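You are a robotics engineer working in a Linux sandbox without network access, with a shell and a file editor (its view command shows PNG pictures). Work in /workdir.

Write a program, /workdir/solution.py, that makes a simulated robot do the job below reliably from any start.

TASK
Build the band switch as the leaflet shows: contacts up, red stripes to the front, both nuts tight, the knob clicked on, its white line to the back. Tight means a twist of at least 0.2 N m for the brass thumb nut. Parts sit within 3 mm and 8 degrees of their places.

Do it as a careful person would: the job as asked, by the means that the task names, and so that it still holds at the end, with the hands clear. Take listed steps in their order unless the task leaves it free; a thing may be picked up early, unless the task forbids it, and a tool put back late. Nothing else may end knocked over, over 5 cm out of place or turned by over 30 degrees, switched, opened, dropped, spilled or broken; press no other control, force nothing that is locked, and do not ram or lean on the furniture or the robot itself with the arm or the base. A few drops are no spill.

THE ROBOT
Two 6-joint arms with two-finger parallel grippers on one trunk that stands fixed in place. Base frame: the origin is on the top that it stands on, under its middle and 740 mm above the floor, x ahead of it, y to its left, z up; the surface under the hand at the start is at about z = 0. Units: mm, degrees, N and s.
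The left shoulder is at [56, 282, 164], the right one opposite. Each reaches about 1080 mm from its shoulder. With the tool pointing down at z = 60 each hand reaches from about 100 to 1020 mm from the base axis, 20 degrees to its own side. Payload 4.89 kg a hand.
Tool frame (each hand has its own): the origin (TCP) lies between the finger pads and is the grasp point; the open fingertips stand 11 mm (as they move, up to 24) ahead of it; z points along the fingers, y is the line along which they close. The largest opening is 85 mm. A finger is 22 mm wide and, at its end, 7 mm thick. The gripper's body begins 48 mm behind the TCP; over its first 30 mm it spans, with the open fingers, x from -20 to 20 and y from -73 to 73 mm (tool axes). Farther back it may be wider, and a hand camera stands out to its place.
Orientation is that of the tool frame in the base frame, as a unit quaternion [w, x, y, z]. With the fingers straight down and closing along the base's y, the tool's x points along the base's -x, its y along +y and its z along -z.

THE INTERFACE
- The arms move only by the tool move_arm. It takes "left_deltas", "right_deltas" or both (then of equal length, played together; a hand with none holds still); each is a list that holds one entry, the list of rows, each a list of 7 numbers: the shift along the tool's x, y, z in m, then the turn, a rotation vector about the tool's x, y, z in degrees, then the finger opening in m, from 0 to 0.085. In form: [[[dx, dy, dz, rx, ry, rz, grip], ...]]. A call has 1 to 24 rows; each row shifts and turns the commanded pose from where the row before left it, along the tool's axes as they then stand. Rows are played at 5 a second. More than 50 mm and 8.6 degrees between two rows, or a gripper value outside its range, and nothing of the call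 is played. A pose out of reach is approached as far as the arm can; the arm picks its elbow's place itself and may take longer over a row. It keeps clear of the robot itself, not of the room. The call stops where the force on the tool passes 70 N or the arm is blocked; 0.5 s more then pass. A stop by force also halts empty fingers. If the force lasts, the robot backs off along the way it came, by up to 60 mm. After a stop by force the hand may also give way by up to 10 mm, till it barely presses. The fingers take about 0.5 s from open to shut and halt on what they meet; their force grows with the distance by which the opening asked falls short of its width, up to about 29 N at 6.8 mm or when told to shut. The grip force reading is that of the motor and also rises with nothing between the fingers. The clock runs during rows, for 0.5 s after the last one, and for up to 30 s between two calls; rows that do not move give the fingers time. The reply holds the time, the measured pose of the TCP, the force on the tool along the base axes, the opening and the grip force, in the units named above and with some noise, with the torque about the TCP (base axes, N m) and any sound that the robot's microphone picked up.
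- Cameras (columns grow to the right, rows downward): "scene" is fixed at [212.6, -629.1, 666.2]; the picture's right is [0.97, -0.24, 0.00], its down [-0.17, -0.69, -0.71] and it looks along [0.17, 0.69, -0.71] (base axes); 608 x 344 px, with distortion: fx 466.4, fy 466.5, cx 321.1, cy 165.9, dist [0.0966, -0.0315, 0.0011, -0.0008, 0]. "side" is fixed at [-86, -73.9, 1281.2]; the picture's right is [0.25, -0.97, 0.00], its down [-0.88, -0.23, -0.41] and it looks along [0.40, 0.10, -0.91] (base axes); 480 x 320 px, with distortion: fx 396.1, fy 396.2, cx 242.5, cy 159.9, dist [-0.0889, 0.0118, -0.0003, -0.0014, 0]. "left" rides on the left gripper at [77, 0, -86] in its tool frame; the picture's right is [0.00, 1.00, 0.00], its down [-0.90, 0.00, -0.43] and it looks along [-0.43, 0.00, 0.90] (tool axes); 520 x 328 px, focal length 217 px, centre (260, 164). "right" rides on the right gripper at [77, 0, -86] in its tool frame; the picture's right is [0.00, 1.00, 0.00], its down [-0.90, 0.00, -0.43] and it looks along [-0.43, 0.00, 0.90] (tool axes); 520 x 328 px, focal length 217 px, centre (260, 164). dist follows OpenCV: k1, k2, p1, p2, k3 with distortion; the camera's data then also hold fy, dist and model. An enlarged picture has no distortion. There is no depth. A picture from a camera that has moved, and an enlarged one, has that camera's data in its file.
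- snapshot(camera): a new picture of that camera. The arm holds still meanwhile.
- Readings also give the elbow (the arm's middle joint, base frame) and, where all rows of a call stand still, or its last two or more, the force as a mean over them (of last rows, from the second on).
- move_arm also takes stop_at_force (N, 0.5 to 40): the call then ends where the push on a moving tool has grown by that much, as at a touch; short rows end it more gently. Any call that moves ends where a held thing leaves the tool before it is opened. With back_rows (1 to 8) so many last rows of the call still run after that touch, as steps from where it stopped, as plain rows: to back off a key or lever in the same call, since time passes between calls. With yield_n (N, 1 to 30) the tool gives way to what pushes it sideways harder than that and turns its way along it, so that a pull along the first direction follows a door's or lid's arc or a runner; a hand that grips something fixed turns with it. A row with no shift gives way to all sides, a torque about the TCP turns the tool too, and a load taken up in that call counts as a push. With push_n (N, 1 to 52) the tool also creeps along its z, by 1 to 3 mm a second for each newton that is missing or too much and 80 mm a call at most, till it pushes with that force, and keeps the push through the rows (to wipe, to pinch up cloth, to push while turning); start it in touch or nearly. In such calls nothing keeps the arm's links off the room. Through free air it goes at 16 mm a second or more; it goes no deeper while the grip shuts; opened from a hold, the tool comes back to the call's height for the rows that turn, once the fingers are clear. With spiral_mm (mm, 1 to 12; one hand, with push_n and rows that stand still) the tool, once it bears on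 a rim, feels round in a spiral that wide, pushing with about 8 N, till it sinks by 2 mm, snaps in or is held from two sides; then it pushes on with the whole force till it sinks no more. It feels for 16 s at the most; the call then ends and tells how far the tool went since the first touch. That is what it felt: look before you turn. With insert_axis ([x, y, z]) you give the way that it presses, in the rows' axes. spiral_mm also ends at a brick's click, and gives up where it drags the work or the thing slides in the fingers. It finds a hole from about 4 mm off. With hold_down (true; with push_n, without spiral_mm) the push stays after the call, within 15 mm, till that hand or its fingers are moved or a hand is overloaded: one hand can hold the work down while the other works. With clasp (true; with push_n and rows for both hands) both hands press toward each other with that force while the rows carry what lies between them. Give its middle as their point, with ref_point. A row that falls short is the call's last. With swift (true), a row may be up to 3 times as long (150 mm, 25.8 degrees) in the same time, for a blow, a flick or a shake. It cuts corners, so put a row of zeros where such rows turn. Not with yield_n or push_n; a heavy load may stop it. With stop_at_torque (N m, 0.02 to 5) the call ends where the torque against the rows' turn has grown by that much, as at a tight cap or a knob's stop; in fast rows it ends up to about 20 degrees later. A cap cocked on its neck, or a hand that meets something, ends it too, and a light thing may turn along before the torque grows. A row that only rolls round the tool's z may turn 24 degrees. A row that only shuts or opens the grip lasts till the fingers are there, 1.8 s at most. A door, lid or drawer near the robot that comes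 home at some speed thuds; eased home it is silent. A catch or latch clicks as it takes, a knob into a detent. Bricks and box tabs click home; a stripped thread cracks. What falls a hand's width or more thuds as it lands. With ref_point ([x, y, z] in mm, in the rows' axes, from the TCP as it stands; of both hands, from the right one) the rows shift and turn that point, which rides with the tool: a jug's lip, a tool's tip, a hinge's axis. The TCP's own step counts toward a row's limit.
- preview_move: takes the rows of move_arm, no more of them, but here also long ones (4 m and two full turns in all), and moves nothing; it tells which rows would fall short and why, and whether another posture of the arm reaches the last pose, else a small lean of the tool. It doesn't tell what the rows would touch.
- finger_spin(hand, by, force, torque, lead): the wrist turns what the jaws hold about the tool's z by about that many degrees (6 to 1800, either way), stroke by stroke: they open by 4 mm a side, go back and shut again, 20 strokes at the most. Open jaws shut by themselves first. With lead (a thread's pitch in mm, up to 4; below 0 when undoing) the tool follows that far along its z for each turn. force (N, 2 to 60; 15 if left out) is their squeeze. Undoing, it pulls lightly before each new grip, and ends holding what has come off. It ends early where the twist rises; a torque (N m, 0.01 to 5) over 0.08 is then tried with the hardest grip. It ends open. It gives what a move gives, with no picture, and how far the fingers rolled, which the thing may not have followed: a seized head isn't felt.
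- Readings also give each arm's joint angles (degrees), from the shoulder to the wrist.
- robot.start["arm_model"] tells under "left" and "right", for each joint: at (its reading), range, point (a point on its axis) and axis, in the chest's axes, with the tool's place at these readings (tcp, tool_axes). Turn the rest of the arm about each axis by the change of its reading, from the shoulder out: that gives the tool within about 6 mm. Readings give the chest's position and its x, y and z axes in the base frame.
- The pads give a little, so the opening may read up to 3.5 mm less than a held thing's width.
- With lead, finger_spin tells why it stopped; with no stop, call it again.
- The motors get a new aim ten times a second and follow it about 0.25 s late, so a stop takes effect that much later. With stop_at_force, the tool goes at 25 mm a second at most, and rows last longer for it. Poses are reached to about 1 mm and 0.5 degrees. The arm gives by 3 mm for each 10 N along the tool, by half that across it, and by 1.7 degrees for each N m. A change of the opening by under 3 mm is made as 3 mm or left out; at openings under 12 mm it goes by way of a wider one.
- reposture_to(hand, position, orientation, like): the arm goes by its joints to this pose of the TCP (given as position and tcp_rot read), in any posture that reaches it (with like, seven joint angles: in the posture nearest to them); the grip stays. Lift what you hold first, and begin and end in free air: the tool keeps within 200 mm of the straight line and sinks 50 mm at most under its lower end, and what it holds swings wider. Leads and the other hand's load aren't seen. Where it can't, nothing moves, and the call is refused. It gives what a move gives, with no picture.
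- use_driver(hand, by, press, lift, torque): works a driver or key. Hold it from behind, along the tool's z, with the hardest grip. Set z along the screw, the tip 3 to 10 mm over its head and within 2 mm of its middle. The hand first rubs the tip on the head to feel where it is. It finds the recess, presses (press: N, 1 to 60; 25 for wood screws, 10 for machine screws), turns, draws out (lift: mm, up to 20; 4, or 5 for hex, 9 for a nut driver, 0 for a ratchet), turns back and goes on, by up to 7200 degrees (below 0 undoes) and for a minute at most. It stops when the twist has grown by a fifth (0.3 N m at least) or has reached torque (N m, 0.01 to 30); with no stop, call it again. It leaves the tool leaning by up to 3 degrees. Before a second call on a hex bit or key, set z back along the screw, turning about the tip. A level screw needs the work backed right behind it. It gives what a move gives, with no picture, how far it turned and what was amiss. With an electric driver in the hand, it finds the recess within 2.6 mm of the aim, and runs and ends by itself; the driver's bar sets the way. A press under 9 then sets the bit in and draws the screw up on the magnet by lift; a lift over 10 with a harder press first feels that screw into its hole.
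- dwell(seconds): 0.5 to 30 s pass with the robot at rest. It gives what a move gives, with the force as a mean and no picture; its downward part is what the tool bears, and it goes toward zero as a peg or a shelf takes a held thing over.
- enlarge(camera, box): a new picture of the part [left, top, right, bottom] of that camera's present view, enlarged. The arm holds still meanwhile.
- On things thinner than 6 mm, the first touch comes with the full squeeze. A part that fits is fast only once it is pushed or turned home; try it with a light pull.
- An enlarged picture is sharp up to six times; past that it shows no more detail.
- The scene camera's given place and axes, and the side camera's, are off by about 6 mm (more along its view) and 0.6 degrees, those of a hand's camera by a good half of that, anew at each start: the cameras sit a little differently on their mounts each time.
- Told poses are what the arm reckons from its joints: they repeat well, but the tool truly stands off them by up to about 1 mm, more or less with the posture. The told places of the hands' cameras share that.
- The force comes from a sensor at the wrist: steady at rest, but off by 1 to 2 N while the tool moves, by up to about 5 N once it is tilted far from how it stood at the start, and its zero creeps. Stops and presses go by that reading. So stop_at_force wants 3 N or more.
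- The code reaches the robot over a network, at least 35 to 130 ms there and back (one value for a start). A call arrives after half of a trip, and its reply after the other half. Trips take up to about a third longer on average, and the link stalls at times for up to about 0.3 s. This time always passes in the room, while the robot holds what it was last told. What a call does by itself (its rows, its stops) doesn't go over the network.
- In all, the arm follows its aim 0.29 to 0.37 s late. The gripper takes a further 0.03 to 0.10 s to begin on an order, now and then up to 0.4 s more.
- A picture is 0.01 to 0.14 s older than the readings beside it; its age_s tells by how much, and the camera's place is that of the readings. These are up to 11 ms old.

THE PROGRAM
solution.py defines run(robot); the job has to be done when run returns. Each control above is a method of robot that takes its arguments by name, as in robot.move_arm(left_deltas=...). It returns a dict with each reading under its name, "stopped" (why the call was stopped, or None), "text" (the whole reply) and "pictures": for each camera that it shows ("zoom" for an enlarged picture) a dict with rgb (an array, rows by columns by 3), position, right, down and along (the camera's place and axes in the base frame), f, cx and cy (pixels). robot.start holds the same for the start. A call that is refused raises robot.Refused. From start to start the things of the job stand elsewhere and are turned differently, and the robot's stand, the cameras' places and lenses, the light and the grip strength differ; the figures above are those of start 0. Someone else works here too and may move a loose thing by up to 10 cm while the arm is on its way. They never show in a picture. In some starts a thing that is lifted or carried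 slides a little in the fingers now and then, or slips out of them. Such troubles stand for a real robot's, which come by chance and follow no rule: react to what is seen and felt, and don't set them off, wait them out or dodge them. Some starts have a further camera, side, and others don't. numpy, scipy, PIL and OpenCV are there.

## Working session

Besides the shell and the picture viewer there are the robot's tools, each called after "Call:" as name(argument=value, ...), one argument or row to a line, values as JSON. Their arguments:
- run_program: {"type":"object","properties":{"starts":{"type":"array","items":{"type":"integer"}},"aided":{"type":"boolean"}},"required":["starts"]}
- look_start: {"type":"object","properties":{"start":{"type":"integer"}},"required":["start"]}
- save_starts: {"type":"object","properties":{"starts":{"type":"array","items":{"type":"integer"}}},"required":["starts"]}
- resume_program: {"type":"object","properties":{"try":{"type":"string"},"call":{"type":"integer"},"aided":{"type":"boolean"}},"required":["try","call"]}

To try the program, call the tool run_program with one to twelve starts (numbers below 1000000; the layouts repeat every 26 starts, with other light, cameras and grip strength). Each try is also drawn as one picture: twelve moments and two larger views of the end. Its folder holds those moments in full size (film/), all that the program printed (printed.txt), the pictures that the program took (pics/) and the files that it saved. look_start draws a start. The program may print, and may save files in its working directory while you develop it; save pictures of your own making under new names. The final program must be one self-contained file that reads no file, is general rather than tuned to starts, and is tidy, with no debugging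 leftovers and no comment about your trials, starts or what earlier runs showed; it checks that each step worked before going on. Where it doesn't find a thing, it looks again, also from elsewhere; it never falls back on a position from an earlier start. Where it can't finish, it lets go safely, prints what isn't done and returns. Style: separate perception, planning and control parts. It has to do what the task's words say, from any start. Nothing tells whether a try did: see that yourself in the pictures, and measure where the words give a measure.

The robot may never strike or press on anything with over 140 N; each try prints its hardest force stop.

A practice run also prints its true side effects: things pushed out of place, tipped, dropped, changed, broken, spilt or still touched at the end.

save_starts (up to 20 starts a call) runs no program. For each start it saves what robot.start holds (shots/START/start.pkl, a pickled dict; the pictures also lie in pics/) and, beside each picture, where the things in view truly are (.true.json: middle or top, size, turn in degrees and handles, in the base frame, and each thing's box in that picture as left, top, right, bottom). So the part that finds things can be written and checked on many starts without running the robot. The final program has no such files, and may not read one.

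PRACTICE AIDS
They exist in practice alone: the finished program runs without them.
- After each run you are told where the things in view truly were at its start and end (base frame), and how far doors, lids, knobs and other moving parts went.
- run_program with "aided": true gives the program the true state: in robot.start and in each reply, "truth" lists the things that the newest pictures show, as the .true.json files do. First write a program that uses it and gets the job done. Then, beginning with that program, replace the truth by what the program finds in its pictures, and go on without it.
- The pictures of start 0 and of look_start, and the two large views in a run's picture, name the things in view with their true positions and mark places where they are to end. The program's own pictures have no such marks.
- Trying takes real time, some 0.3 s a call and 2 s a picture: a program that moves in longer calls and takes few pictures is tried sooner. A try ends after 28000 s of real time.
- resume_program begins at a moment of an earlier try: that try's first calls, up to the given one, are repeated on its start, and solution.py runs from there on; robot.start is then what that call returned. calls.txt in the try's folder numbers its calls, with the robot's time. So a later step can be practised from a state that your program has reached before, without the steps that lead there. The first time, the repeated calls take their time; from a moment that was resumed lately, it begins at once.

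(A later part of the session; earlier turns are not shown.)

```bash
cd /workdir && ls && cat build.sh && wc -l src/* dev/* && cat src/a_geometry.py
```

```text
build.sh
dev
pics
runs
shots
solution.py
src
start0
tab.py
#!/bin/bash
# usage: build.sh [extra files...]
cd /workdir; cat src/[a-z]_*.py "$@" > solution.py; python -c "import ast;ast.parse(open('solution.py').read())"; wc -l solution.py
   196 src/a_geometry.py
   328 src/b_perception.py
   150 src/c_planning.py
   363 src/d_control.py
    78 dev/dbg.py
    49 dev/dv.py
    12 dev/e1.py
    31 dev/e2.py
    24 dev/e3.py
    43 dev/e4.py
    49 dev/e5.py
    62 dev/e6.py
    65 dev/e7.py
    54 dev/fit0.py
    70 dev/lib0.py
    12 dev/m1.py
    30 dev/m2.py
     2 dev/mount0.npy
     1 dev/mount1.npy
    53 dev/mounts.pkl
    15 dev/sheet.py
    17 dev/t1.py
    15 dev/t2.py
    12 dev/t3.py
    12 dev/t4.py
    23 dev/t5.py
    13 dev/t6.py
     3 dev/tr.sh
     5 dev/v1.py
    18 dev/x_reach.py
     6 dev/x_survey.py
  1811 total
"""Builds the band switch: spacers, wafers, dial plate, thumb nuts and knob, in the leaflet's order.

Units are mm, degrees and N, in the robot's base frame. The file has four parts: the parts' shapes,
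perception (edge models fitted to hand camera pictures), planning (grasps and views) and control.
"""
from dataclasses import dataclass, field

import cv2
import numpy as np
from scipy.optimize import least_squares
from scipy.spatial.transform import Rotation

# ======================================================================================== shapes

UP = np.array([0., 0., 1.])
TOOL_DOWN = np.diag([-1., 1., -1.])


def vec(*values):
    return np.array(values, float)


def euler(yaw=0., pitch=0., roll=0.):
    return Rotation.from_euler('ZYX', [yaw, pitch, roll], degrees=True).as_matrix()


def spin(rotvec):
    return Rotation.from_rotvec(rotvec, degrees=True).as_matrix()


def wrap(angle):
    return (angle + 180.) % 360. - 180.


def norm(v, axis=None):
    return np.linalg.norm(v, axis=axis)


@dataclass
class Pose:
    p: np.ndarray
    R: np.ndarray = field(default_factory=lambda: np.eye(3))

    def __matmul__(self, other):
        return Pose(self.at(other.p), self.R @ other.R)

    def at(self, points):
        return np.asarray(points, float) @ self.R.T + self.p

    def inverse(self):
        return Pose(-self.R.T @ self.p, self.R.T)

    def shifted(self, by):
        return Pose(self.p + by, self.R)

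    @property
    def yaw(self):
        return np.degrees(np.arctan2(self.R[1, 0], self.R[0, 0]))

    @property
    def tilt(self):
        return np.degrees(np.arccos(np.clip(self.R[2, 2], -1, 1)))


def arc(x, y, z, radius, count, start=0., end=360.):
    """Edge samples, each a row of point and tangent."""
    a = np.radians(start + (end - start) * (np.arange(count) + .5) / count)
    return np.c_[x + radius * np.cos(a), y + radius * np.sin(a), z + 0 * a, -np.sin(a), np.cos(a), 0 * a]


def line(a, b, count):
    a, b = vec(*a), vec(*b)
    t = (np.arange(count)[:, None] + .5) / count
    return np.c_[a + t * (b - a), np.tile((b - a) / norm(b - a), (count, 1))]


def box(x, y, z, half_x, half_y, pitch, corner=2.):
    sides = []
    for s in (-1, 1):
        reach_x, reach_y = half_x - corner, half_y - corner
        sides.append(line((x + s * half_x, y - reach_y, z), (x + s * half_x, y + reach_y, z), int(2 * half_y / pitch)))
        sides.append(line((x - reach_x, y + s * half_y, z), (x + reach_x, y + s * half_y, z), int(2 * half_x / pitch)))
    return np.vstack(sides)


@dataclass(eq=False)
class Kind:
    """A kind of part. Its origin is the middle of its underside; x points to the switch's back.

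    face: the edges of its top. supports: the heights that it may rest at. boss: the height of a
    narrower foot. period: the turn after which it looks the same, 0 if it is round.
    """
    name: str
    width: float
    length: float
    height: float
    face: np.ndarray
    supports: tuple = (0.,)
    bore: float = 0.
    boss: float = 0.
    period: float = 0.

    @property
    def flat(self):
        return self.length > self.width

    def edges(self, eye):
        """The edges that an eye at this point of the part's own frame sees."""
        if self.flat:
            return self.face
        radius, off_axis = self.width / 2, norm(eye[:2])
        near, far = (self.height, 0.) if eye[2] > self.height / 2 else (0., self.height)
        end_on = not 0 < eye[2] < self.height
        found = [self.face if near else arc(0, 0, near, radius, 48)] if end_on else []
        for z in ([far] if end_on else [near, far]):
            rim = arc(0, 0, max(z, self.boss), radius, 48)
            found.append(rim[rim[:, :2] @ eye[:2] > radius * (radius + 3)])
        if end_on and self.bore:
            rim = arc(0, 0, far, self.bore, 32)
            through = rim[:, :2] + (eye[:2] - rim[:, :2]) * (near - far) / (eye[2] - far)
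            found.append(rim[norm(through, 1) < self.bore - .3])
        if off_axis > 4 * radius:
            for s in (-1, 1):
                a = np.arctan2(eye[1], eye[0]) + s * np.arccos(radius / off_axis)
                x, y = radius * np.cos(a), radius * np.sin(a)
                found.append(line((x, y, self.boss), (x, y, self.height), 12))
        return np.vstack(found)


ROD_Y, ROD_TOP, SHAFT_TOP = 40., 90., 103.


def holes(z, middle):
    return [arc(0, 0, z, middle, 14)] + [arc(0, s * ROD_Y, z, 3., 14) for s in (-1, 1)]


def wafer_face():
    z, slope = 5., np.arcsin(18 / ROD_Y)
    c, s, a = np.cos(slope), np.sin(slope), np.degrees(slope)
    flanks = [line((i * 28 * c, j * 28 * s, z), (i * 10 * c, j * (ROD_Y + 10 * s), z), 12)
              for i in (-1, 1) for j in (-1, 1)]
    ends = [arc(0, ROD_Y, z, 10, 10, a, 180 - a), arc(0, -ROD_Y, z, 10, 10, a - 180, -a)]
    waist = [arc(0, 0, z, 28, 6, -a, a), arc(0, 0, z, 28, 6, 180 - a, 180 + a)]
    return np.vstack(flanks + ends + waist + holes(z, 3.5))


def tube_face(radius, bore, z):
    return np.vstack([arc(0, 0, z, radius, 48), arc(0, 0, z, bore, 32)])


def knob_face():
    return np.vstack([arc(0, 0, 22, 14.7, 60)] + [line((1, y, 22), (13, y, 22), 10) for y in (-1.2, 1.2)])


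def dial_face():
    return np.vstack([box(0, 0, 3, 28, 53, 3, corner=5)] + holes(3, 3.5))


MAT, PEG_BOARD, WAFER_REST = 0., 8., 18.
BRASS_SPACER = Kind('short brass spacer', 14, 14, 14, tube_face(7, 3, 14), (PEG_BOARD, MAT), bore=3)
LONG_SPACER = Kind('long white spacer', 14, 14, 20, tube_face(7, 3, 20), (PEG_BOARD, MAT), bore=3)
WHITE_WAFER = Kind('white wafer', 56, 100, 5, wafer_face(), (WAFER_REST, MAT), period=180)
BROWN_WAFER = Kind('brown wafer', 56, 100, 5, wafer_face(), (WAFER_REST, MAT), period=180)
DIAL = Kind('dial plate', 56, 106, 3, dial_face(), (WAFER_REST, MAT), period=360)
NUT = Kind('thumb nut', 25.1, 25.1, 13, tube_face(12.55, 2.8, 13), bore=2.8, boss=4)
KNOB = Kind('knob', 29.4, 29.4, 22, knob_face(), period=360)
BASE_PLATE = np.vstack([box(0, 0, 14, 28.5, 51.5, 4), box(-22, 0, 14, 4, 18, 3, corner=1)])
FRAME = Kind('switch frame', 90, 140, 14, np.vstack([box(0, 0, 12, 45, 70, 6), BASE_PLATE]), period=360)
POST_TIPS = np.vstack([arc(0, -ROD_Y, ROD_TOP, 1.5, 16), arc(0, ROD_Y, ROD_TOP, 1.5, 16), arc(0, 0, SHAFT_TOP, 1.8, 16)])


@dataclass
class Step:
    """A part's place on the frame. release: its underside's height by which it may be let go."""
    kind: Kind
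    y: float
    seat: float
    release: float = None

    def __post_init__(self):
        self.release = self.release or self.seat
        self.post_top = ROD_TOP if self.y else SHAFT_TOP

    def __str__(self):
        return self.kind.name + (' on the %s rod' % ('left' if self.y > 0 else 'right') if self.y else '')


def on_both_rods(*step):
    return [Step(step[0], y, *step[1:]) for y in (-ROD_Y, ROD_Y)]


LEAFLET = [*on_both_rods(BRASS_SPACER, 14), Step(WHITE_WAFER, 0, 28, 44), *on_both_rods(LONG_SPACER, 33),
           Step(BROWN_WAFER, 0, 53), *on_both_rods(LONG_SPACER, 58), Step(DIAL, 0, 78),
           *on_both_rods(NUT, 81, 85.6), Step(KNOB, 0, 87, 88.6)]
```

```bash
cd /workdir && cat src/b_perception.py
```

```text
# ==================================================================================== perception

CAMERA_MOUNT = Pose(vec(77, 0, -86), np.array([[0, -.9026, -.4305], [1, 0, 0], [0, -.4305, .9026]]))


class View:
    """A hand camera picture with the tool's pose; the mount is the camera's pose on the tool."""

    def __init__(self, picture, tcp, mount, mat=None):
        told = Rotation.from_matrix(np.stack([picture[k] for k in ('right', 'down', 'along')], 1)).as_matrix()
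        self.tool = Pose(tcp, told @ CAMERA_MOUNT.R.T)
        self.camera = self.tool @ mount
        self.rgb, self.f, self.centre = picture['rgb'], picture['f'], vec(picture['cx'], picture['cy'])
        self.tones = cv2.GaussianBlur(self.rgb.astype(np.float32) + 4, (0, 0), .8)
        thin = self.tones[::8, ::8].reshape(-1, 3)
        self.mat = np.median(np.log(thin[:, ::2] / thin[:, 1:2]), 0) if mat is None else mat

    def project(self, points):
        d = (points - self.camera.p) @ self.camera.R
        return d[..., :2] / np.maximum(d[..., 2:], 1.) * self.f + self.centre

    def shows(self, pixels, margin=3):
        return np.all((pixels > margin) & (pixels < vec(*self.rgb.shape[1::-1]) - margin), -1)

    def scale(self, point):
        """Pixels for each mm at this point."""
        return self.f / max((point - self.camera.p) @ self.camera.R[:, 2], 1.)

    def sample(self, pixels):
        q = (pixels - .5).astype(np.float32)
        return cv2.remap(self.tones, q[..., 0], q[..., 1], cv2.INTER_LINEAR, borderMode=cv2.BORDER_REPLICATE)

    def colours(self, points):
        return self.sample(self.project(points)[None])[0]


def stitch(tiles):
    """Joins enlarged pictures from one camera pose into one picture."""
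    f = tiles[0]['f']
    spans = [(-vec(t['cx'], t['cy']) * f / t['f'], vec(*t['rgb'].shape[1::-1]) * f / t['f']) for t in tiles]
    low = np.min([corner for corner, _ in spans], 0)
    size = tuple(int(n) for n in np.max([corner + extent for corner, extent in spans], 0) - low)
    rgb = np.zeros((size[1], size[0], 3), np.uint8)
    for tile, (corner, _) in zip(tiles, spans):
        k = f / tile['f']
        shift = corner - low + (k - 1) / 2
        cv2.warpAffine(tile['rgb'], np.array([[k, 0, shift[0]], [0, k, shift[1]]]), size, rgb,
                       cv2.INTER_LINEAR, cv2.BORDER_TRANSPARENT)
    return dict(tiles[0], rgb=rgb, cx=-low[0], cy=-low[1])


def edge_field(view, grid, step):
    """Edge direction (as a doubled angle) and strength on a level grid of points."""
    pixels = view.project(grid)
    blur = max(.7, .8 / (step * view.scale(grid.mean((0, 1)))))
    tones = cv2.GaussianBlur(np.sqrt(view.sample(pixels)), (0, 0), blur)
    gx, gy = (cv2.Sobel(tones, cv2.CV_32F, *d) / 8 for d in ((1, 0), (0, 1)))
    along, across, power = (gx * gx - gy * gy).sum(2), 2 * (gx * gy).sum(2), (gx * gx + gy * gy).sum(2)
    seen = view.shows(pixels)
    return np.dstack([along, across]) * (seen / (power + .03))[..., None].astype(np.float32), seen


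def search(views, edges, middle, half, step, yaws=(0,), least=.4, most=8, apart=12.):
    """Level poses about middle (x, y, z of the part's origin) at which the edges match the views best."""
    reach = int(norm(edges[:, :2], 1).max() / step) + 2
    xs, ys = (c + step * np.arange(-n, n + 1) for c, n in zip(middle, (np.ones(2) * half / step).astype(int) + reach))
    grid = np.stack([*np.meshgrid(xs, ys), np.full((len(ys), len(xs)), middle[2] + np.median(edges[:, 2]))], -1)
    fields, seen = zip(*(edge_field(view, grid, step) for view in views))
    mean = (np.sum(fields, 0) / np.maximum(np.sum(seen, 0), 1)[..., None]).astype(np.float32)
    best, best_yaw = None, None
    for yaw in yaws:
        points, tangents = edges[:, :3] @ euler(yaw).T, edges[:, 3:] @ euler(yaw).T
        doubled = 2 * np.arctan2(tangents[:, 1], tangents[:, 0])
        template = np.zeros((2 * reach + 1, 2 * reach + 1, 2), np.float32)
        cells = np.round(points[:, :2] / step).astype(int) + reach
        np.add.at(template, (cells[:, 1], cells[:, 0]), -np.c_[np.cos(doubled), np.sin(doubled)] / len(edges))
        score = cv2.matchTemplate(mean, template, cv2.TM_CCORR)
        if best is None:
            best, best_yaw = score, np.full(score.shape, float(yaw))
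        best_yaw[score > best] = yaw
        best = np.maximum(best, score)
    found = []
    while len(found) < most and best.max() > least:
        i, j = np.unravel_index(best.argmax(), best.shape)
        found.append(Pose(vec(xs[j + reach], ys[i + reach], middle[2]), euler(best_yaw[i, j])))
        cv2.circle(best, (int(j), int(i)), int(apart / step), -1., -1)
    return found


def match_edges(view, pose, edges, reach):
    """For each model edge the nearest strong picture edge within reach (mm): points, pixels, normals, gaps."""
    points = pose.at(edges[:, :3])
    pixels = view.project(points)
    tangent = view.project(points + .05 * edges[:, 3:] @ pose.R.T) - pixels
    tangent /= norm(tangent, 1)[:, None] + 1e-9
    normal = tangent[:, ::-1] * (1, -1)
    span = max(reach * view.scale(points.mean(0)), 1.5)
    steps = np.arange(-np.ceil(2 * span) - 3, np.ceil(2 * span) + 4) / 2
    across = pixels[:, None] + steps[:, None] * normal[:, None]
    profile = np.mean([view.sample(across + k * tangent[:, None]) for k in (-1.5, 0, 1.5)], 0)
    slope = norm((profile[:, 4:] - profile[:, :-4]) / np.sqrt(profile.mean(1, keepdims=True)), 2) / 4
    steps = steps[2:-2]
    peak = (slope[:, 1:-1] >= slope[:, :-2]) & (slope[:, 1:-1] >= slope[:, 2:])
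    i = np.argmax(peak * np.sqrt(slope[:, 1:-1]) * np.exp(-.7 * (steps[1:-1] / span) ** 2), 1) + 1
    a, b, c = (slope[np.arange(len(i)), i + k] for k in (-1, 0, 1))
    gap = steps[i] + .5 * np.clip(.5 * (a - c) / np.minimum(a - 2 * b + c, -1e-6), -1, 1)
    shown = view.shows(pixels)
    good = shown & (b >= a) & (b >= c) & (b > .15)
    return Matches(edges[good, :3], (pixels + gap[:, None] * normal)[good], normal[good], gap[good], shown.sum())


@dataclass
class Matches:
    points: np.ndarray
    pixels: np.ndarray
    normals: np.ndarray
    gaps: np.ndarray
    shown: int

    def misfit(self, view, pose):
        return ((view.project(pose.at(self.points)) - self.pixels) * self.normals).sum(1)


def agreement(views, pose, edges_for):
    """The share of a model's edges that the pictures bear out."""
    hits = shown = total = 0
    for view in views:
        edges = edges_for(pose.inverse().at(view.camera.p))
        matches = match_edges(view, pose, edges, .8)
        hits += (abs(matches.gaps) < max(1., .3 * view.scale(pose.p))).sum()
        shown, total = shown + matches.shown, max(total, len(edges))
    return hits / max(shown, .7 * total)


def fit(views, pose, edges_for, freedom, reaches, axes=np.eye(3), pivot=vec(0, 0, 0)):
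    """Refines a pose. Freedom: the likely shifts along, and turns about, the given axes (0 for none)."""
    freedom = vec(*freedom)
    free, centre = freedom > 0, pose.at(pivot)

    def moved(x):
        change = np.zeros(6)
        change[free] = x * freedom[free]
        turn = spin(axes @ change[3:])
        return Pose(centre + axes @ change[:3] + turn @ (pose.p - centre), turn @ pose.R)

    x = np.zeros(free.sum())
    for reach in reaches:
        now = moved(x)
        matched = [(view, match_edges(view, now, edges_for(now.inverse().at(view.camera.p)), reach)) for view in views]

        def residuals(x):
            trial = moved(x)
            gaps = np.concatenate([m.misfit(view, trial) / view.scale(centre) for view, m in matched]) / (reach / 4)
            return np.r_[np.sign(gaps) * np.sqrt(np.log1p(gaps ** 2)), x]

        x = least_squares(residuals, x, diff_step=1e-3, max_nfev=15).x
    return moved(x)


def calibrate(views, frame):
    """The camera's mount and the frame's pose from views of the frame from several sides."""
    matched = []
    for view in views:
        found = search([view], FRAME.face, frame.p, 25, 1., frame.yaw + np.arange(-6, 7, 2), least=.25, most=1)
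        if found:
            pose = fit([view], found[0], FRAME.edges, (5, 5, 10, 1, 1, 3), (4, 2, 1))
            matched.append((view, match_edges(view, pose, FRAME.face, 1.)))
    if len(matched) < 3:
        return None

    def unpack(x):
        return CAMERA_MOUNT @ Pose(x[:3], spin(x[3:6])), Pose(frame.p * (1, 1, 0) + x[6:9], euler(frame.yaw + x[9]))

    def residuals(x):
        mount, pose = unpack(x)
        for view, _ in matched:
            view.camera = view.tool @ mount
        priors = x * (.03, .03, .03, .3, .3, .3, 0, 0, .5, 0)
        return np.concatenate([m.misfit(view, pose) for view, m in matched] + [priors])

    x = least_squares(residuals, np.zeros(10), loss='soft_l1').x
    edges = np.vstack([FRAME.face, POST_TIPS])
    for reach in (1.5, .8, .8):
        residuals(x)
        matched = [(view, match_edges(view, unpack(x)[1], edges, reach)) for view, _ in matched]
        x = least_squares(residuals, x, loss='cauchy', f_scale=.5).x
    residuals(x)
    mount, pose = unpack(x)
    return (mount, pose) if agreement([view for view, _ in matched], pose, FRAME.edges) > .6 else None


def tint(view, points):
    """The median colour at these points against the mat's: logs of red and of blue over green."""
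    colours = view.colours(points)
    return np.median(np.log(colours[:, ::2] / colours[:, 1:2]), 0) - view.mat


def face_forward(view, pose, z):
    """The pose turned so that the red stripe lies on its -x side, and how red that stripe is."""
    redness = [tint(view, pose.at(line((x, -14, z), (x, 14, z), 9)[:, :3]))[0] for x in (-22.5, 22.5)]
    return (pose if redness[0] > redness[1] else pose @ Pose(np.zeros(3), euler(180))), abs(redness[0] - redness[1])


def find_frame(views, middle, half):
    for pose in search(views, FRAME.face, vec(*middle, 0), half, 2., np.arange(-90, 90, 4), least=.3, most=3, apart=40):
        for view in views:
            seen = fit([view], pose, FRAME.edges, (5, 5, 8, 0, 0, 3), (5, 3, 2))
            seen, redness = face_forward(view, seen, FRAME.height)
            if agreement([view], seen, FRAME.edges) > .6 and redness > .25:
                return Pose(seen.p * (1, 1, 0), seen.R)
    return None


def track_frame(view, frame, covered):
    """The frame's pose again, as it has a little play in its holder."""
    edges = POST_TIPS if covered else np.vstack([BASE_PLATE, POST_TIPS])
    return fit([view], frame, lambda eye: edges, (.5, .5, 0, 0, 0, .3), (1.2, .8, .6))


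@dataclass(eq=False)
class Part:
    kind: Kind
    pose: Pose
    quality: float = 0.

    def covers(self, point, margin=0.):
        local = abs(self.pose.inverse().at(point))
        return local[0] < self.kind.width / 2 + margin and local[1] < self.kind.length / 2 + margin


def top_tint(view, kind, pose):
    if kind.flat:
        patches = [arc(0, y, kind.height, 6, 10)[:, :3] for y in (-36, 36)]
    else:
        patches = [arc(0, 0, kind.height, (kind.width / 2 + kind.bore) / 2, 16)[:, :3]]
    return tint(view, pose.at(np.vstack(patches)))


def has_colour(view, kind, pose):
    """Whether the part's top has the colours of its kind, and not the mat's."""
    if kind is KNOB:
        mark, body = (view.colours(pose.at(line((x, 0, 22), (3 * x, 0, 22), 6)[:, :3])).mean() for x in (4, -4))
        return mark > 1.3 * body
    red, blue = top_tint(view, kind, pose)
    return blue - red > .25 if kind is DIAL else red > .08


def tell_wafers_apart(views, wafers):
    """The wafers differ only in colour, and glare pales the brown one, so two are judged against each other."""
    brownness = [np.mean([top_tint(view, part.kind, part.pose) @ (2, -1) for view in views
                          if view.shows(view.project(part.pose.p))]) for part in wafers]
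    limit = np.mean(brownness) if len(wafers) == 2 else .47
    for part, value in zip(wafers, brownness):
        part.kind = BROWN_WAFER if value > limit else WHITE_WAFER


def locate(views, kind, pose, coarse=1.):
    """Fits a part that lies level at about this pose; None if it doesn't look like its kind."""
    pose = fit(views, pose, kind.edges, (2, 2, 0, 0, 0, 5 * bool(kind.period)), (2 * coarse, coarse, .6))
    if kind is DIAL:
        pose = face_forward(views[0], pose, kind.height)[0]
    showing = [view for view in views if view.shows(view.project(pose.p + kind.height * UP))]
    if 2 * sum(has_colour(view, kind, pose) for view in showing) < max(len(showing), 1):
        return None
    return Part(kind, pose, agreement(showing, pose, kind.edges))


def find_parts(views, kinds, middle, half, frame):
    """The loose parts of these kinds that the views show about middle."""
    found = []
    for kind in (kind for kind in kinds if kind is not WHITE_WAFER):
        step = 1.5 if kind.flat else .7
        yaws = np.arange(0, 180, 3) if kind.flat else np.arange(0, kind.period or 1, 15)
        for support in kind.supports:
            for pose in search(views, kind.face, vec(*middle, support), half, step, yaws, least=.33, most=14,
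                               apart=kind.width * .8):
                part = locate(views, kind, pose, step * 1.3)
                if part and part.quality > .55:
                    found.append(part)
    kept = [Part(FRAME, frame)]
    for part in sorted(found, key=lambda part: (not part.kind.flat, -part.quality)):
        if not any(other.covers(part.pose.p, 3) for other in kept):
            kept.append(part)
    if WHITE_WAFER in kinds:
        tell_wafers_apart(views, [part for part in kept if part.kind is BROWN_WAFER])
    return kept[1:]


def look_closely(view, part):
    """The part's exact pose from a close view; None if it is no longer there."""
    kind = part.kind
    yaws = part.pose.yaw + np.arange(-6, 7, 2) if kind.period else (0,)
    for pose in search([view], kind.face, part.pose.p, 6, .7 if kind.flat else .35, yaws, least=.25, most=1):
        seen = locate([view], kind, pose)
        if seen and seen.quality > .5:
            depth = fit([view], seen.pose, kind.edges, (2, 2, 6, 0, 0, 0), (1., .6)).p[2] - seen.pose.p[2]
            return seen if abs(depth) < 3.5 else None
    return None


def held_pose(view, kind, grip):
    """The held part's pose on the tool, as it may have slid in the fingers, and how well it matches."""
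    expected, top = view.tool @ grip, kind.height * UP
    yaws = expected.yaw + np.arange(-12, 13, 2) if kind.period else (0,)
    starts = [expected]
    for pose in search([view], kind.face, expected.at(top) - top, 12, .7 if kind.flat else .3, yaws, .2, 1):
        turned = euler(pose.yaw - expected.yaw if kind.period else 0) @ expected.R
        starts.append(Pose(pose.at(top) - turned @ top, turned))

    def face(eye):
        return kind.face

    def refined(pose, rise):
        freedom = (4, 4, rise, 6 * kind.flat, 2 * kind.flat, 6 * bool(kind.period))
        return fit([view], pose, face, freedom, (2, 1, .6), pose.R, top)

    pose = max((refined(start, 4) for start in starts), key=lambda pose: agreement([view], pose, face))
    rise = pose.p[2] - expected.p[2]
    if not kind.flat and abs(rise) < 2:
        sight = pose.at(top) - view.camera.p
        pose = refined(pose.shifted(-rise * sight / sight[2]), 0)
    return view.tool.inverse() @ pose, agreement([view], pose, face)


def angle_between(a, b):
    return np.degrees(np.arccos(np.clip(a.R[:, 2] @ b.R[:, 2], -1, 1)))
```

```bash
cd /workdir && cat src/c_planning.py
```

```text
# ====================================================================================== planning

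LEAN = 35.
CARRY_HEIGHT = 116.
TRAVEL_HEIGHT = 160.
PARKS = {'left': (500., 330., 450.), 'right': (400., -320., 330.)}
SURVEYS = [('right', (340, -150)), ('left', (315, 260)), ('left', (320, 60)), ('right', (250, -40)),
           ('left', (240, 160)), ('right', (400, -330)), ('left', (400, 430))]
SURVEY_AREA = (215, 260)


@dataclass
class Aim:
    """A pose of the tool as a place and yaw, lean and roll. The yaw is not wrapped, as the wrist isn't."""
    p: np.ndarray
    angles: np.ndarray

    @classmethod
    def of(cls, pose, near_yaw):
        angles = Rotation.from_matrix(pose.R @ TOOL_DOWN).as_euler('ZYX', degrees=True)
        angles[0] = near_yaw + wrap(angles[0] - near_yaw)
        return cls(pose.p, angles)

    @property
    def pose(self):
        return Pose(self.p, euler(*self.angles) @ TOOL_DOWN)

    def raised(self, by):
        return Aim(self.p + by * UP, self.angles)

    def at_least(self, height):
        return self.raised(max(0., height - self.p[2]))


def rows_through(aims, opening, step, turn):
    """Rows for move_arm that lead from the first aim through the others."""
    rows, last = [], aims[0].pose
    for a, b in zip(aims, aims[1:]):
        count = int(np.ceil(max(norm(b.p - a.p) / step, abs(b.angles - a.angles).sum() / turn, 1e-3)))
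        for t in np.arange(1, count + 1) / count:
            pose = Aim(a.p + t * (b.p - a.p), a.angles + t * (b.angles - a.angles)).pose
            change, last = last.inverse() @ pose, pose
            rows.append([*change.p / 1000, *Rotation.from_matrix(change.R).as_rotvec(degrees=True), opening / 1000])
    return [[float(v) for v in row] for row in rows]


def route(start, goal, height):
    """Up, across and down again."""
    return [start.at_least(height), goal.at_least(height), goal]


def viewpoint(target, distance, yaw, lean):
    """The tool's aim that shows target from this distance, clear of the fingers."""
    aim = Aim(np.zeros(3), vec(yaw, lean, 0))
    camera = aim.pose @ CAMERA_MOUNT
    return Aim(target - camera.at(distance * vec(0, -.2, .98)), aim.angles)


def survey_aims(middle):
    return [Aim(vec(middle[0] + 60, middle[1] + y, 350), vec(0, 12, 0)) for y in (-70, 70)]


def calibration_aims(frame):
    return [viewpoint(frame.p + 45 * UP, distance, yaw, lean)
            for yaw, lean, distance in ((0, -18, 220), (90, 22, 230), (0, 15, 200), (-90, 22, 230))]


def fingertip(opening):
    """How far the fingertips stand ahead of the TCP."""
    return float(np.interp(opening, [0, 14, 28, 56, 85], [23.9, 24.3, 23.7, 19.6, 11]))


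def grip_for(kind, side_yaw, lean, room_below):
    """The part's pose on the tool, with the fingers as deep as the room below its underside lets them."""
    s, c = np.sin(np.radians(lean)), np.cos(np.radians(lean))
    tool = Aim(np.zeros(3), vec(side_yaw, lean, 0)).pose
    tip = euler(side_yaw) @ vec(-9 * s, 0, 1.5 - room_below + 11 * abs(s))
    return Pose(tip - tool.R[:, 2] * fingertip(kind.width), tool.R).inverse()


def hand_points(opening):
    """Points all over the fingers, the gripper's body and the camera, in the tool's frame."""
    half, tip = opening / 2, fingertip(opening)
    blocks = [((-11, half, tip - 20), (11, half + 8, tip)), ((-12, half, tip - 40), (12, half + 16, tip - 20)),
              ((-20, half, -48), (20, half + 30, tip - 40)), ((-20, 0, -78), (20, max(half + 30, 55), -48)),
              ((-45, 0, -200), (45, 50, -78)), ((45, 0, -105), (100, 30, -70))]
    points = np.vstack([np.stack(np.meshgrid(*(np.linspace(a, b, int((b - a) / 9) + 2) for a, b in zip(low, high))), -1)
                        .reshape(-1, 3) for low, high in blocks])
    return np.vstack([points, points * (1, -1, 1)])


def obstacles(frame, parts):
    """Upright boxes, each as a pose and its half extents."""
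    boxes = [(frame, vec(45, 70, 14)), (frame, vec(12, 92, 10)), (frame, vec(28, 53, SHAFT_TOP + 6))]
    return boxes + [(part.pose, vec(part.kind.width / 2, part.kind.length / 2, part.kind.height)) for part in parts]


def clearance(points, boxes):
    return min(norm(np.maximum(abs(pose.inverse().at(points)) - half, 0), 1).min() for pose, half in boxes)


@dataclass
class Plan:
    """How one hand takes a part and sets it in: its grip and the tool's yaw at both ends."""
    side: str
    grip: Pose
    opening: float
    take_yaw: float
    place_yaw: float
    cost: float = 0.

    def take(self, part):
        pose = part.pose
        if not part.kind.period:
            pose = Pose(pose.p, euler(self.take_yaw - self.place_yaw))
        elif part.kind.period == 180 and abs(wrap(Aim.of(pose @ self.grip.inverse(), 0).angles[0] - self.take_yaw)) > 90:
            pose = pose @ Pose(np.zeros(3), euler(180))
        return Aim.of(pose @ self.grip.inverse(), self.take_yaw)

    def place(self, frame, step, height):
        return Aim.of(frame @ Pose(vec(0, step.y, height)) @ self.grip.inverse(), self.place_yaw)


def plans_for(part, step, frame, others):
    """Ways to take this part, the best first. The tool leans so that its camera looks down the part's hole."""
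    kind, boxes = part.kind, obstacles(frame, others)
    opening = kind.width + 16
    points = np.vstack([hand_points(opening), hand_points(kind.width)])
    on_rails = kind.flat and part.pose.p[2] > WAFER_REST / 2
    plans = []
    for place_yaw in ([90 * np.sign(step.y)] if step.y else [-90, 90]):
        if kind.period:
            yaws = [part.pose.yaw + place_yaw + kind.period * k for k in range(-3, 4)]
        else:
            yaws = np.arange(-180, 226, 15)
        for lean in (LEAN, 20, 0):
            grip = grip_for(kind, place_yaw, lean, 9 * on_rails)
            for yaw in (yaw for yaw in yaws if -181 < yaw < 226):
                plan = Plan('', grip, opening, yaw, place_yaw)
                tool = plan.take(part).pose
                room = min(clearance(tool.shifted(z * UP).at(points), boxes) for z in (0, 30))
                outward = max(0., (tool.at((0, 0, -200))[0] - 520) / 30)
                cost = abs(yaw - place_yaw) / 90 + abs(lean - LEAN) / 8 + max(0., 10 - room) / 2 + outward
                for side, sign in (('left', 1), ('right', -1)):
                    across = max(0., -sign * (part.pose.p[1] - frame.p[1] - 50) / 30)
                    if room > 2:
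                        plans.append(Plan(side, grip, opening, yaw, place_yaw, cost + across + (place_yaw * sign > 0) / 2))
    return sorted(plans, key=lambda plan: plan.cost)
```

```bash
cd /workdir && cat src/d_control.py
```

```text
# ======================================================================================= control

TIGHTENING_TORQUE = .3
THREAD_PITCH = .8


class Trouble(Exception):
    """A step did not go as planned."""


class Lost(Trouble):
    """The part is not where it was thought to be."""


class Hand:
    """One arm with its gripper and its camera."""

    def __init__(self, robot, side):
        self.robot, self.side, self.reply = robot, side, robot.start
        self.opening, self.mount, self.mat, self.frame = 85., CAMERA_MOUNT, None, None
        self.joint_signs = np.round(vec(*robot.start['arm_model'][side]['axis'])[[0, -1], 2])
        self.yaw_offset = Aim.of(self.pose, 0).angles[0] - self.wrist_yaw

    def read(self, name):
        return np.array(self.reply[self.side + '_' + name], float)

    @property
    def pose(self):
        return Pose(self.read('position'), Rotation.from_quat(np.roll(self.read('tcp_rot'), -1)).as_matrix())

    @property
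    def wrist_yaw(self):
        return self.read('joint angles')[[0, -1]] @ self.joint_signs

    @property
    def aim(self):
        return Aim.of(self.pose, self.wrist_yaw + self.yaw_offset)

    @property
    def gap(self):
        return float(self.read('finger_gap'))

    def play(self, rows, **options):
        """Plays rows and tells why they were stopped, if they were."""
        for i in range(0, len(rows), 24):
            self.reply = self.robot.move_arm(**{self.side + '_deltas': [rows[i:i + 24]]}, **options)
            if self.reply['stopped']:
                break
        return self.reply['stopped']

    def still(self, count=1):
        return [[0.] * 6 + [self.opening / 1000]] * count

    def move(self, *aims, step=40., turn=8.):
        """A move through free air that has to arrive."""
        stopped = self.play(rows_through([self.aim, *aims], self.opening, step, turn) + self.still())
        if stopped or norm(self.pose.p - aims[-1].p) > 8:
            raise Trouble('the %s hand did not arrive (%s)' % (self.side, stopped or 'out of reach'))

    def settle(self, aim, within=.3):
        for _ in range(3):
            self.move(aim)
            if norm(self.pose.p - aim.p) < within:
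                break

    def travel(self, goal, height=TRAVEL_HEIGHT):
        self.move(*route(self.aim, goal, height))

    def shift(self, by, step=10., **options):
        """Shifts the tool in the base frame, and tells why it was stopped, if it was."""
        aim = self.aim
        return self.play(rows_through([aim, Aim(aim.p + by, aim.angles)], self.opening, step, 8.), **options)

    def set_opening(self, opening):
        self.opening = opening
        self.play(self.still())

    def reaches(self, *aims):
        rows = rows_through([self.aim, *aims], self.opening, 400., 60.)
        return len(rows) <= 24 and 'short' not in self.robot.preview_move(**{self.side + '_deltas': [rows]})['text']

    def pixels(self, points):
        """Where the whole picture of the camera shows these points."""
        lens = self.robot.start['pictures'][self.side]
        d = (self.pose @ self.mount).inverse().at(points)
        return d[:, :2] / np.maximum(d[:, 2:], 1.) * lens['f'] + (lens['cx'], lens['cy'])

    def enlarged(self, middle, width):
        size = vec(*self.robot.start['pictures'][self.side]['rgb'].shape[1::-1])
        half = size / 2 * np.clip(width / size[0], 1 / 6, 1)
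        middle = np.clip(middle, half, size - half)
        box_ = [int(round(v)) for v in (*(middle - half), *(middle + half))]
        return self.robot.enlarge(camera=self.side, box=box_)['pictures']['zoom']

    def look(self, point, radius):
        """An enlarged view that holds a ball of this radius about point."""
        middle, rim = self.pixels([point, point + radius * (self.pose @ self.mount).R[:, 0]])
        return View(self.enlarged(middle, 3.2 * norm(rim - middle)), self.pose.p, self.mount, self.mat)

    def panorama(self, middle, half):
        """A sharp view of a part of the table, joined from enlarged pictures that leave the fingers out."""
        columns = self.pixels([(middle[0], middle[1] + y, 0) for y in (-half[1], half[1])])[:, 0]
        left, right = np.clip(np.sort(columns), 0, 520)
        tiles = [self.enlarged((u, v), 174) for v in (55, 150)
                 for u in np.linspace(left + 87, right - 87, int(np.ceil((right - left) / 170)))]
        view = View(stitch(tiles), self.pose.p, self.mount)
        self.mat = view.mat
        return view


class Builder:
    """Works through the leaflet."""

    def __init__(self, robot):
        self.robot = robot
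        self.hands = {side: Hand(robot, side) for side in ('right', 'left')}
        self.todo, self.loose = list(LEAFLET), []
        self.active, self.frame, self.taken_from = None, None, None

    # ------------------------------------------------------------------------------- looking about

    def use(self, side):
        """The hand of this side, once the other is out of its way."""
        if self.active and self.active.side != side:
            self.park(self.active)
        self.active = self.hands[side]
        return self.active

    @staticmethod
    def park(hand):
        start, goal = hand.aim.at_least(TRAVEL_HEIGHT), Aim(vec(*PARKS[hand.side]), np.zeros(3))
        hand.move(start, start.at_least(230), goal)

    def get_ready(self):
        """Parks the hands, finds the frame and calibrates each hand's camera on it."""
        for hand in self.hands.values():
            hand.travel(Aim(vec(*PARKS[hand.side]), np.zeros(3)), 340)
        for side, middle in SURVEYS:
            hand = self.use(side)
            hand.move(survey_aims(middle)[side == 'right'])
            self.frame = find_frame([hand.panorama(middle, SURVEY_AREA)], middle, SURVEY_AREA)
            if self.frame:
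                break
        else:
            raise Trouble('the frame was not found')
        for side in ('right', 'left'):
            self.calibrate(self.use(side))

    def calibrate(self, hand):
        views = []
        for height in (0, 30):
            for aim in calibration_aims(self.frame):
                if hand.reaches(aim.raised(height)):
                    hand.move(aim.raised(height))
                    hand.play(hand.still())
                    views.append(hand.look(self.frame.p + 30 * UP, 75))
            result = calibrate(views, self.frame)
            if result:
                hand.mount, hand.frame = result
                self.frame = hand.frame
                return
        raise Trouble("the %s hand's camera could not be calibrated" % hand.side)

    def survey(self, side, middle):
        """Looks at an area from two places and brings the list of loose parts up to date."""
        hand, views = self.use(side), []
        for aim in sorted(survey_aims(middle), key=lambda aim: norm(aim.p - hand.pose.p)):
            if hand.reaches(*route(hand.aim, aim, TRAVEL_HEIGHT)):
                hand.travel(aim)
                views.append(hand.panorama(middle, SURVEY_AREA))
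        if views:
            seen = find_parts(views, {step.kind for step in self.todo}, middle, SURVEY_AREA, self.frame)
            self.loose = seen + [old for old in self.loose
                                 if np.any(abs(old.pose.p[:2] - middle) > vec(*SURVEY_AREA) - 50)
                                 and not any(new.covers(old.pose.p, 3) for new in seen)]

    def parts_of(self, kind, near=None):
        """The loose parts of a kind; if none is known, it looks for them."""
        if near is None:
            near = vec(*SURVEYS[kind.flat][1])
        for side, middle in sorted(SURVEYS, key=lambda survey: norm(near[:2] - survey[1]) + 150 * (survey not in SURVEYS[:2])):
            if any(part.kind is kind for part in self.loose):
                break
            self.survey(side, middle)
        return [part for part in self.loose if part.kind is kind]

    # ---------------------------------------------------------------------------- taking and placing

    def choose(self, step):
        """A part for this step and a plan for it that the arm can carry out."""
        parts = self.parts_of(step.kind)
        if not parts:
            raise Trouble('no %s was found' % step.kind.name)
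        options = [(plan, part) for part in parts
                   for plan in plans_for(part, step, self.frame, [p for p in self.loose if p is not part])]
        for plan, part in sorted(options, key=lambda option: option[0].cost):
            hand = self.use(plan.side)
            take, place = plan.take(part), plan.place(hand.frame, step, step.release)
            if hand.reaches(*route(hand.aim, take, TRAVEL_HEIGHT), *route(take, place, TRAVEL_HEIGHT)):
                return plan, part
        raise Trouble('the %s is out of reach' % step.kind.name)

    def take(self, hand, plan, part):
        kind = part.kind
        hand.opening = plan.opening
        hand.travel(plan.take(part).raised(25 + kind.height))
        seen = look_closely(hand.look(part.pose.p + kind.height * UP, kind.length / 2 + 12), part)
        self.loose.remove(part)
        if not seen:
            raise Lost('the %s is no longer where it was' % kind.name)
        aim = plan.take(seen)
        hand.settle(aim.raised(kind.height + 3), .5)
        if hand.shift(aim.p - hand.pose.p, 4., stop_at_force=6) and hand.pose.p[2] > aim.p[2] + 3:
            raise Lost('something is in the way of the fingers at the %s' % kind.name)
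        hand.set_opening(0)
        self.taken_from = hand.aim
        self.check_hold(hand, kind)
        hand.shift(14 * UP, 4.)
        self.check_hold(hand, kind)

    @staticmethod
    def check_hold(hand, kind):
        if not kind.width - 4 < hand.gap < kind.width + 3:
            raise Lost('the %s is not in the fingers' % kind.name)

    def line_up(self, hand, plan, step):
        """Brings the held part over its post, going by how it now sits in the fingers."""
        kind = step.kind
        for _ in range(3):
            self.check_hold(hand, kind)
            view = hand.look((hand.pose @ plan.grip).at(kind.height * UP), kind.length / 2 + 8)
            grip, quality = held_pose(view, kind, plan.grip)
            if quality < .4:
                raise Trouble('the %s was not made out in the fingers' % kind.name)
            moved = norm(grip.p - plan.grip.p) > 2.5 or angle_between(grip, plan.grip) > 4
            plan.grip = grip
            hand.settle(plan.place(hand.frame, step, step.post_top + (8 if moved else 3)))
            if not moved:
                return

    @staticmethod
    def height_of(hand, plan):
        return (hand.pose @ plan.grip).p[2] - hand.frame.p[2]

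    def lower(self, hand, plan, step):
        """Slides the held part down its post. Where it catches, it is eased sideways. False if it is not on."""
        goal = step.release - 1.5
        nudges = [np.zeros(3)] + [euler(137.5 * k) @ vec(.45 * np.sqrt(k), 0, 0) for k in range(1, 14)]
        for count, nudge in enumerate(nudges):
            aim = plan.place(hand.frame, step, self.height_of(hand, plan))
            hand.shift((aim.p - hand.pose.p + nudge) * (1, 1, 0))
            hand.shift((goal - self.height_of(hand, plan)) * UP, 2., stop_at_force=6)
            self.check_hold(hand, step.kind)
            if self.height_of(hand, plan) < step.release + 2.2:
                return True
            hand.shift(1.5 * UP)
            if count > 3 and self.height_of(hand, plan) > step.post_top - 2:
                break
        return False

    def set_in(self, hand, plan, step):
        above = plan.place(hand.frame, step, step.post_top + 10)
        hand.travel(above, plan.place(hand.frame, step, CARRY_HEIGHT).p[2])
        for _ in range(3):
            self.line_up(hand, plan, step)
            if self.lower(hand, plan, step):
                hand.set_opening(plan.opening)
                self.taken_from = None
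                hand.shift((CARRY_HEIGHT - self.height_of(hand, plan)) * UP, 20.)
                return
            hand.shift((step.post_top + 10 - self.height_of(hand, plan)) * UP, 4.)
        raise Trouble('the %s does not go on' % step)

    def sight_posts(self, hand, plan, step):
        """Looks at the posts from where the part will be set in, which takes out the arm's own errors."""
        aim = plan.place(hand.frame, step, CARRY_HEIGHT + 6)
        hand.travel(aim, aim.p[2])
        hand.frame = track_frame(hand.look(hand.frame.at((0, step.y / 2, ROD_TOP)), 60), hand.frame, step.seat > 78)

    # ----------------------------------------------------------------------------------- fastening

    def tighten(self, hand, step):
        """Runs a nut that rests on its thread down, till the twist has risen to the torque."""
        hand.opening = NUT.width + 12
        aim = Aim(hand.frame.at((0, step.y, step.release + 3 + fingertip(NUT.width))), vec(90 * np.sign(step.y), 0, 0))
        hand.move(hand.aim.at_least(TRAVEL_HEIGHT), aim.at_least(TRAVEL_HEIGHT))
        hand.settle(aim.raised(14))
        hand.shift(aim.p - hand.pose.p, 3., stop_at_force=6)
        for _ in range(6):
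            hand.reply = self.robot.finger_spin(hand=hand.side, by=1800, force=15, torque=TIGHTENING_TORQUE,
                                                lead=THREAD_PITCH)
            if 'torque' in (hand.reply['stopped'] or ''):
                hand.shift(45 * UP)
                return
        raise Trouble('the %s is not tight' % step)

    def press_home(self, hand, step):
        """Presses the knob down with the shut fingertips till it clicks."""
        top = hand.frame.at((0, 0, step.seat + KNOB.height + fingertip(0)))
        aim = Aim(top, vec(hand.aim.angles[0], 0, 0))
        hand.opening = 0
        hand.move(hand.aim.at_least(TRAVEL_HEIGHT), aim.at_least(TRAVEL_HEIGHT), aim.raised(6))
        for force in (25, 35):
            hand.shift(-20 * UP, 1., stop_at_force=force)
            clicked = 'snap' in str(hand.reply.get('heard'))
            hand.move(aim.raised(6))
            if clicked:
                return
        raise Trouble('the knob did not click on')

    # --------------------------------------------------------------------------------- the whole job

    def let_go(self):
        """Puts a held part back where it was taken, opens the fingers and draws the hand up."""
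        hand, origin, self.taken_from = self.active, self.taken_from, None
        if origin and hand.gap > 5:
            hand.travel(origin.raised(20))
            hand.shift(-21 * UP, 2., stop_at_force=5)
        hand.set_opening(min(max(hand.gap, 14) + 14, 85))
        hand.move(hand.aim.at_least(TRAVEL_HEIGHT))

    def do(self, step):
        for attempt in range(5):
            plan, part = self.choose(step)
            hand = self.use(plan.side)
            try:
                self.sight_posts(hand, plan, step)
                self.take(hand, plan, part)
                self.set_in(hand, plan, step)
                break
            except Trouble as trouble:
                print('%s; trying again' % trouble)
                self.let_go()
                self.survey(*min(SURVEYS[:2], key=lambda survey: norm(part.pose.p[:2] - survey[1])))
        else:
            raise Trouble('the %s could not be set in' % step)
        if step.kind is KNOB:
            self.press_home(hand, step)
        if step.kind is NUT:
            self.tighten(hand, step)

    def build(self):
        self.get_ready()
        for side, middle in SURVEYS[1::-1]:
            self.survey(side, middle)
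        while self.todo:
            self.do(self.todo[0])
            self.todo.pop(0)


def run(robot):
    builder = Builder(robot)
    try:
        builder.build()
        print('The band switch is built.')
    except (Trouble, robot.Refused) as trouble:
        print('Stopped: %s. Not done: %s.' % (trouble, ', '.join(map(str, builder.todo))))
    try:
        if builder.active:
            builder.let_go()
            builder.park(builder.active)
    except (Trouble, robot.Refused) as trouble:
        print('The hand is not parked: %s.' % trouble)
```

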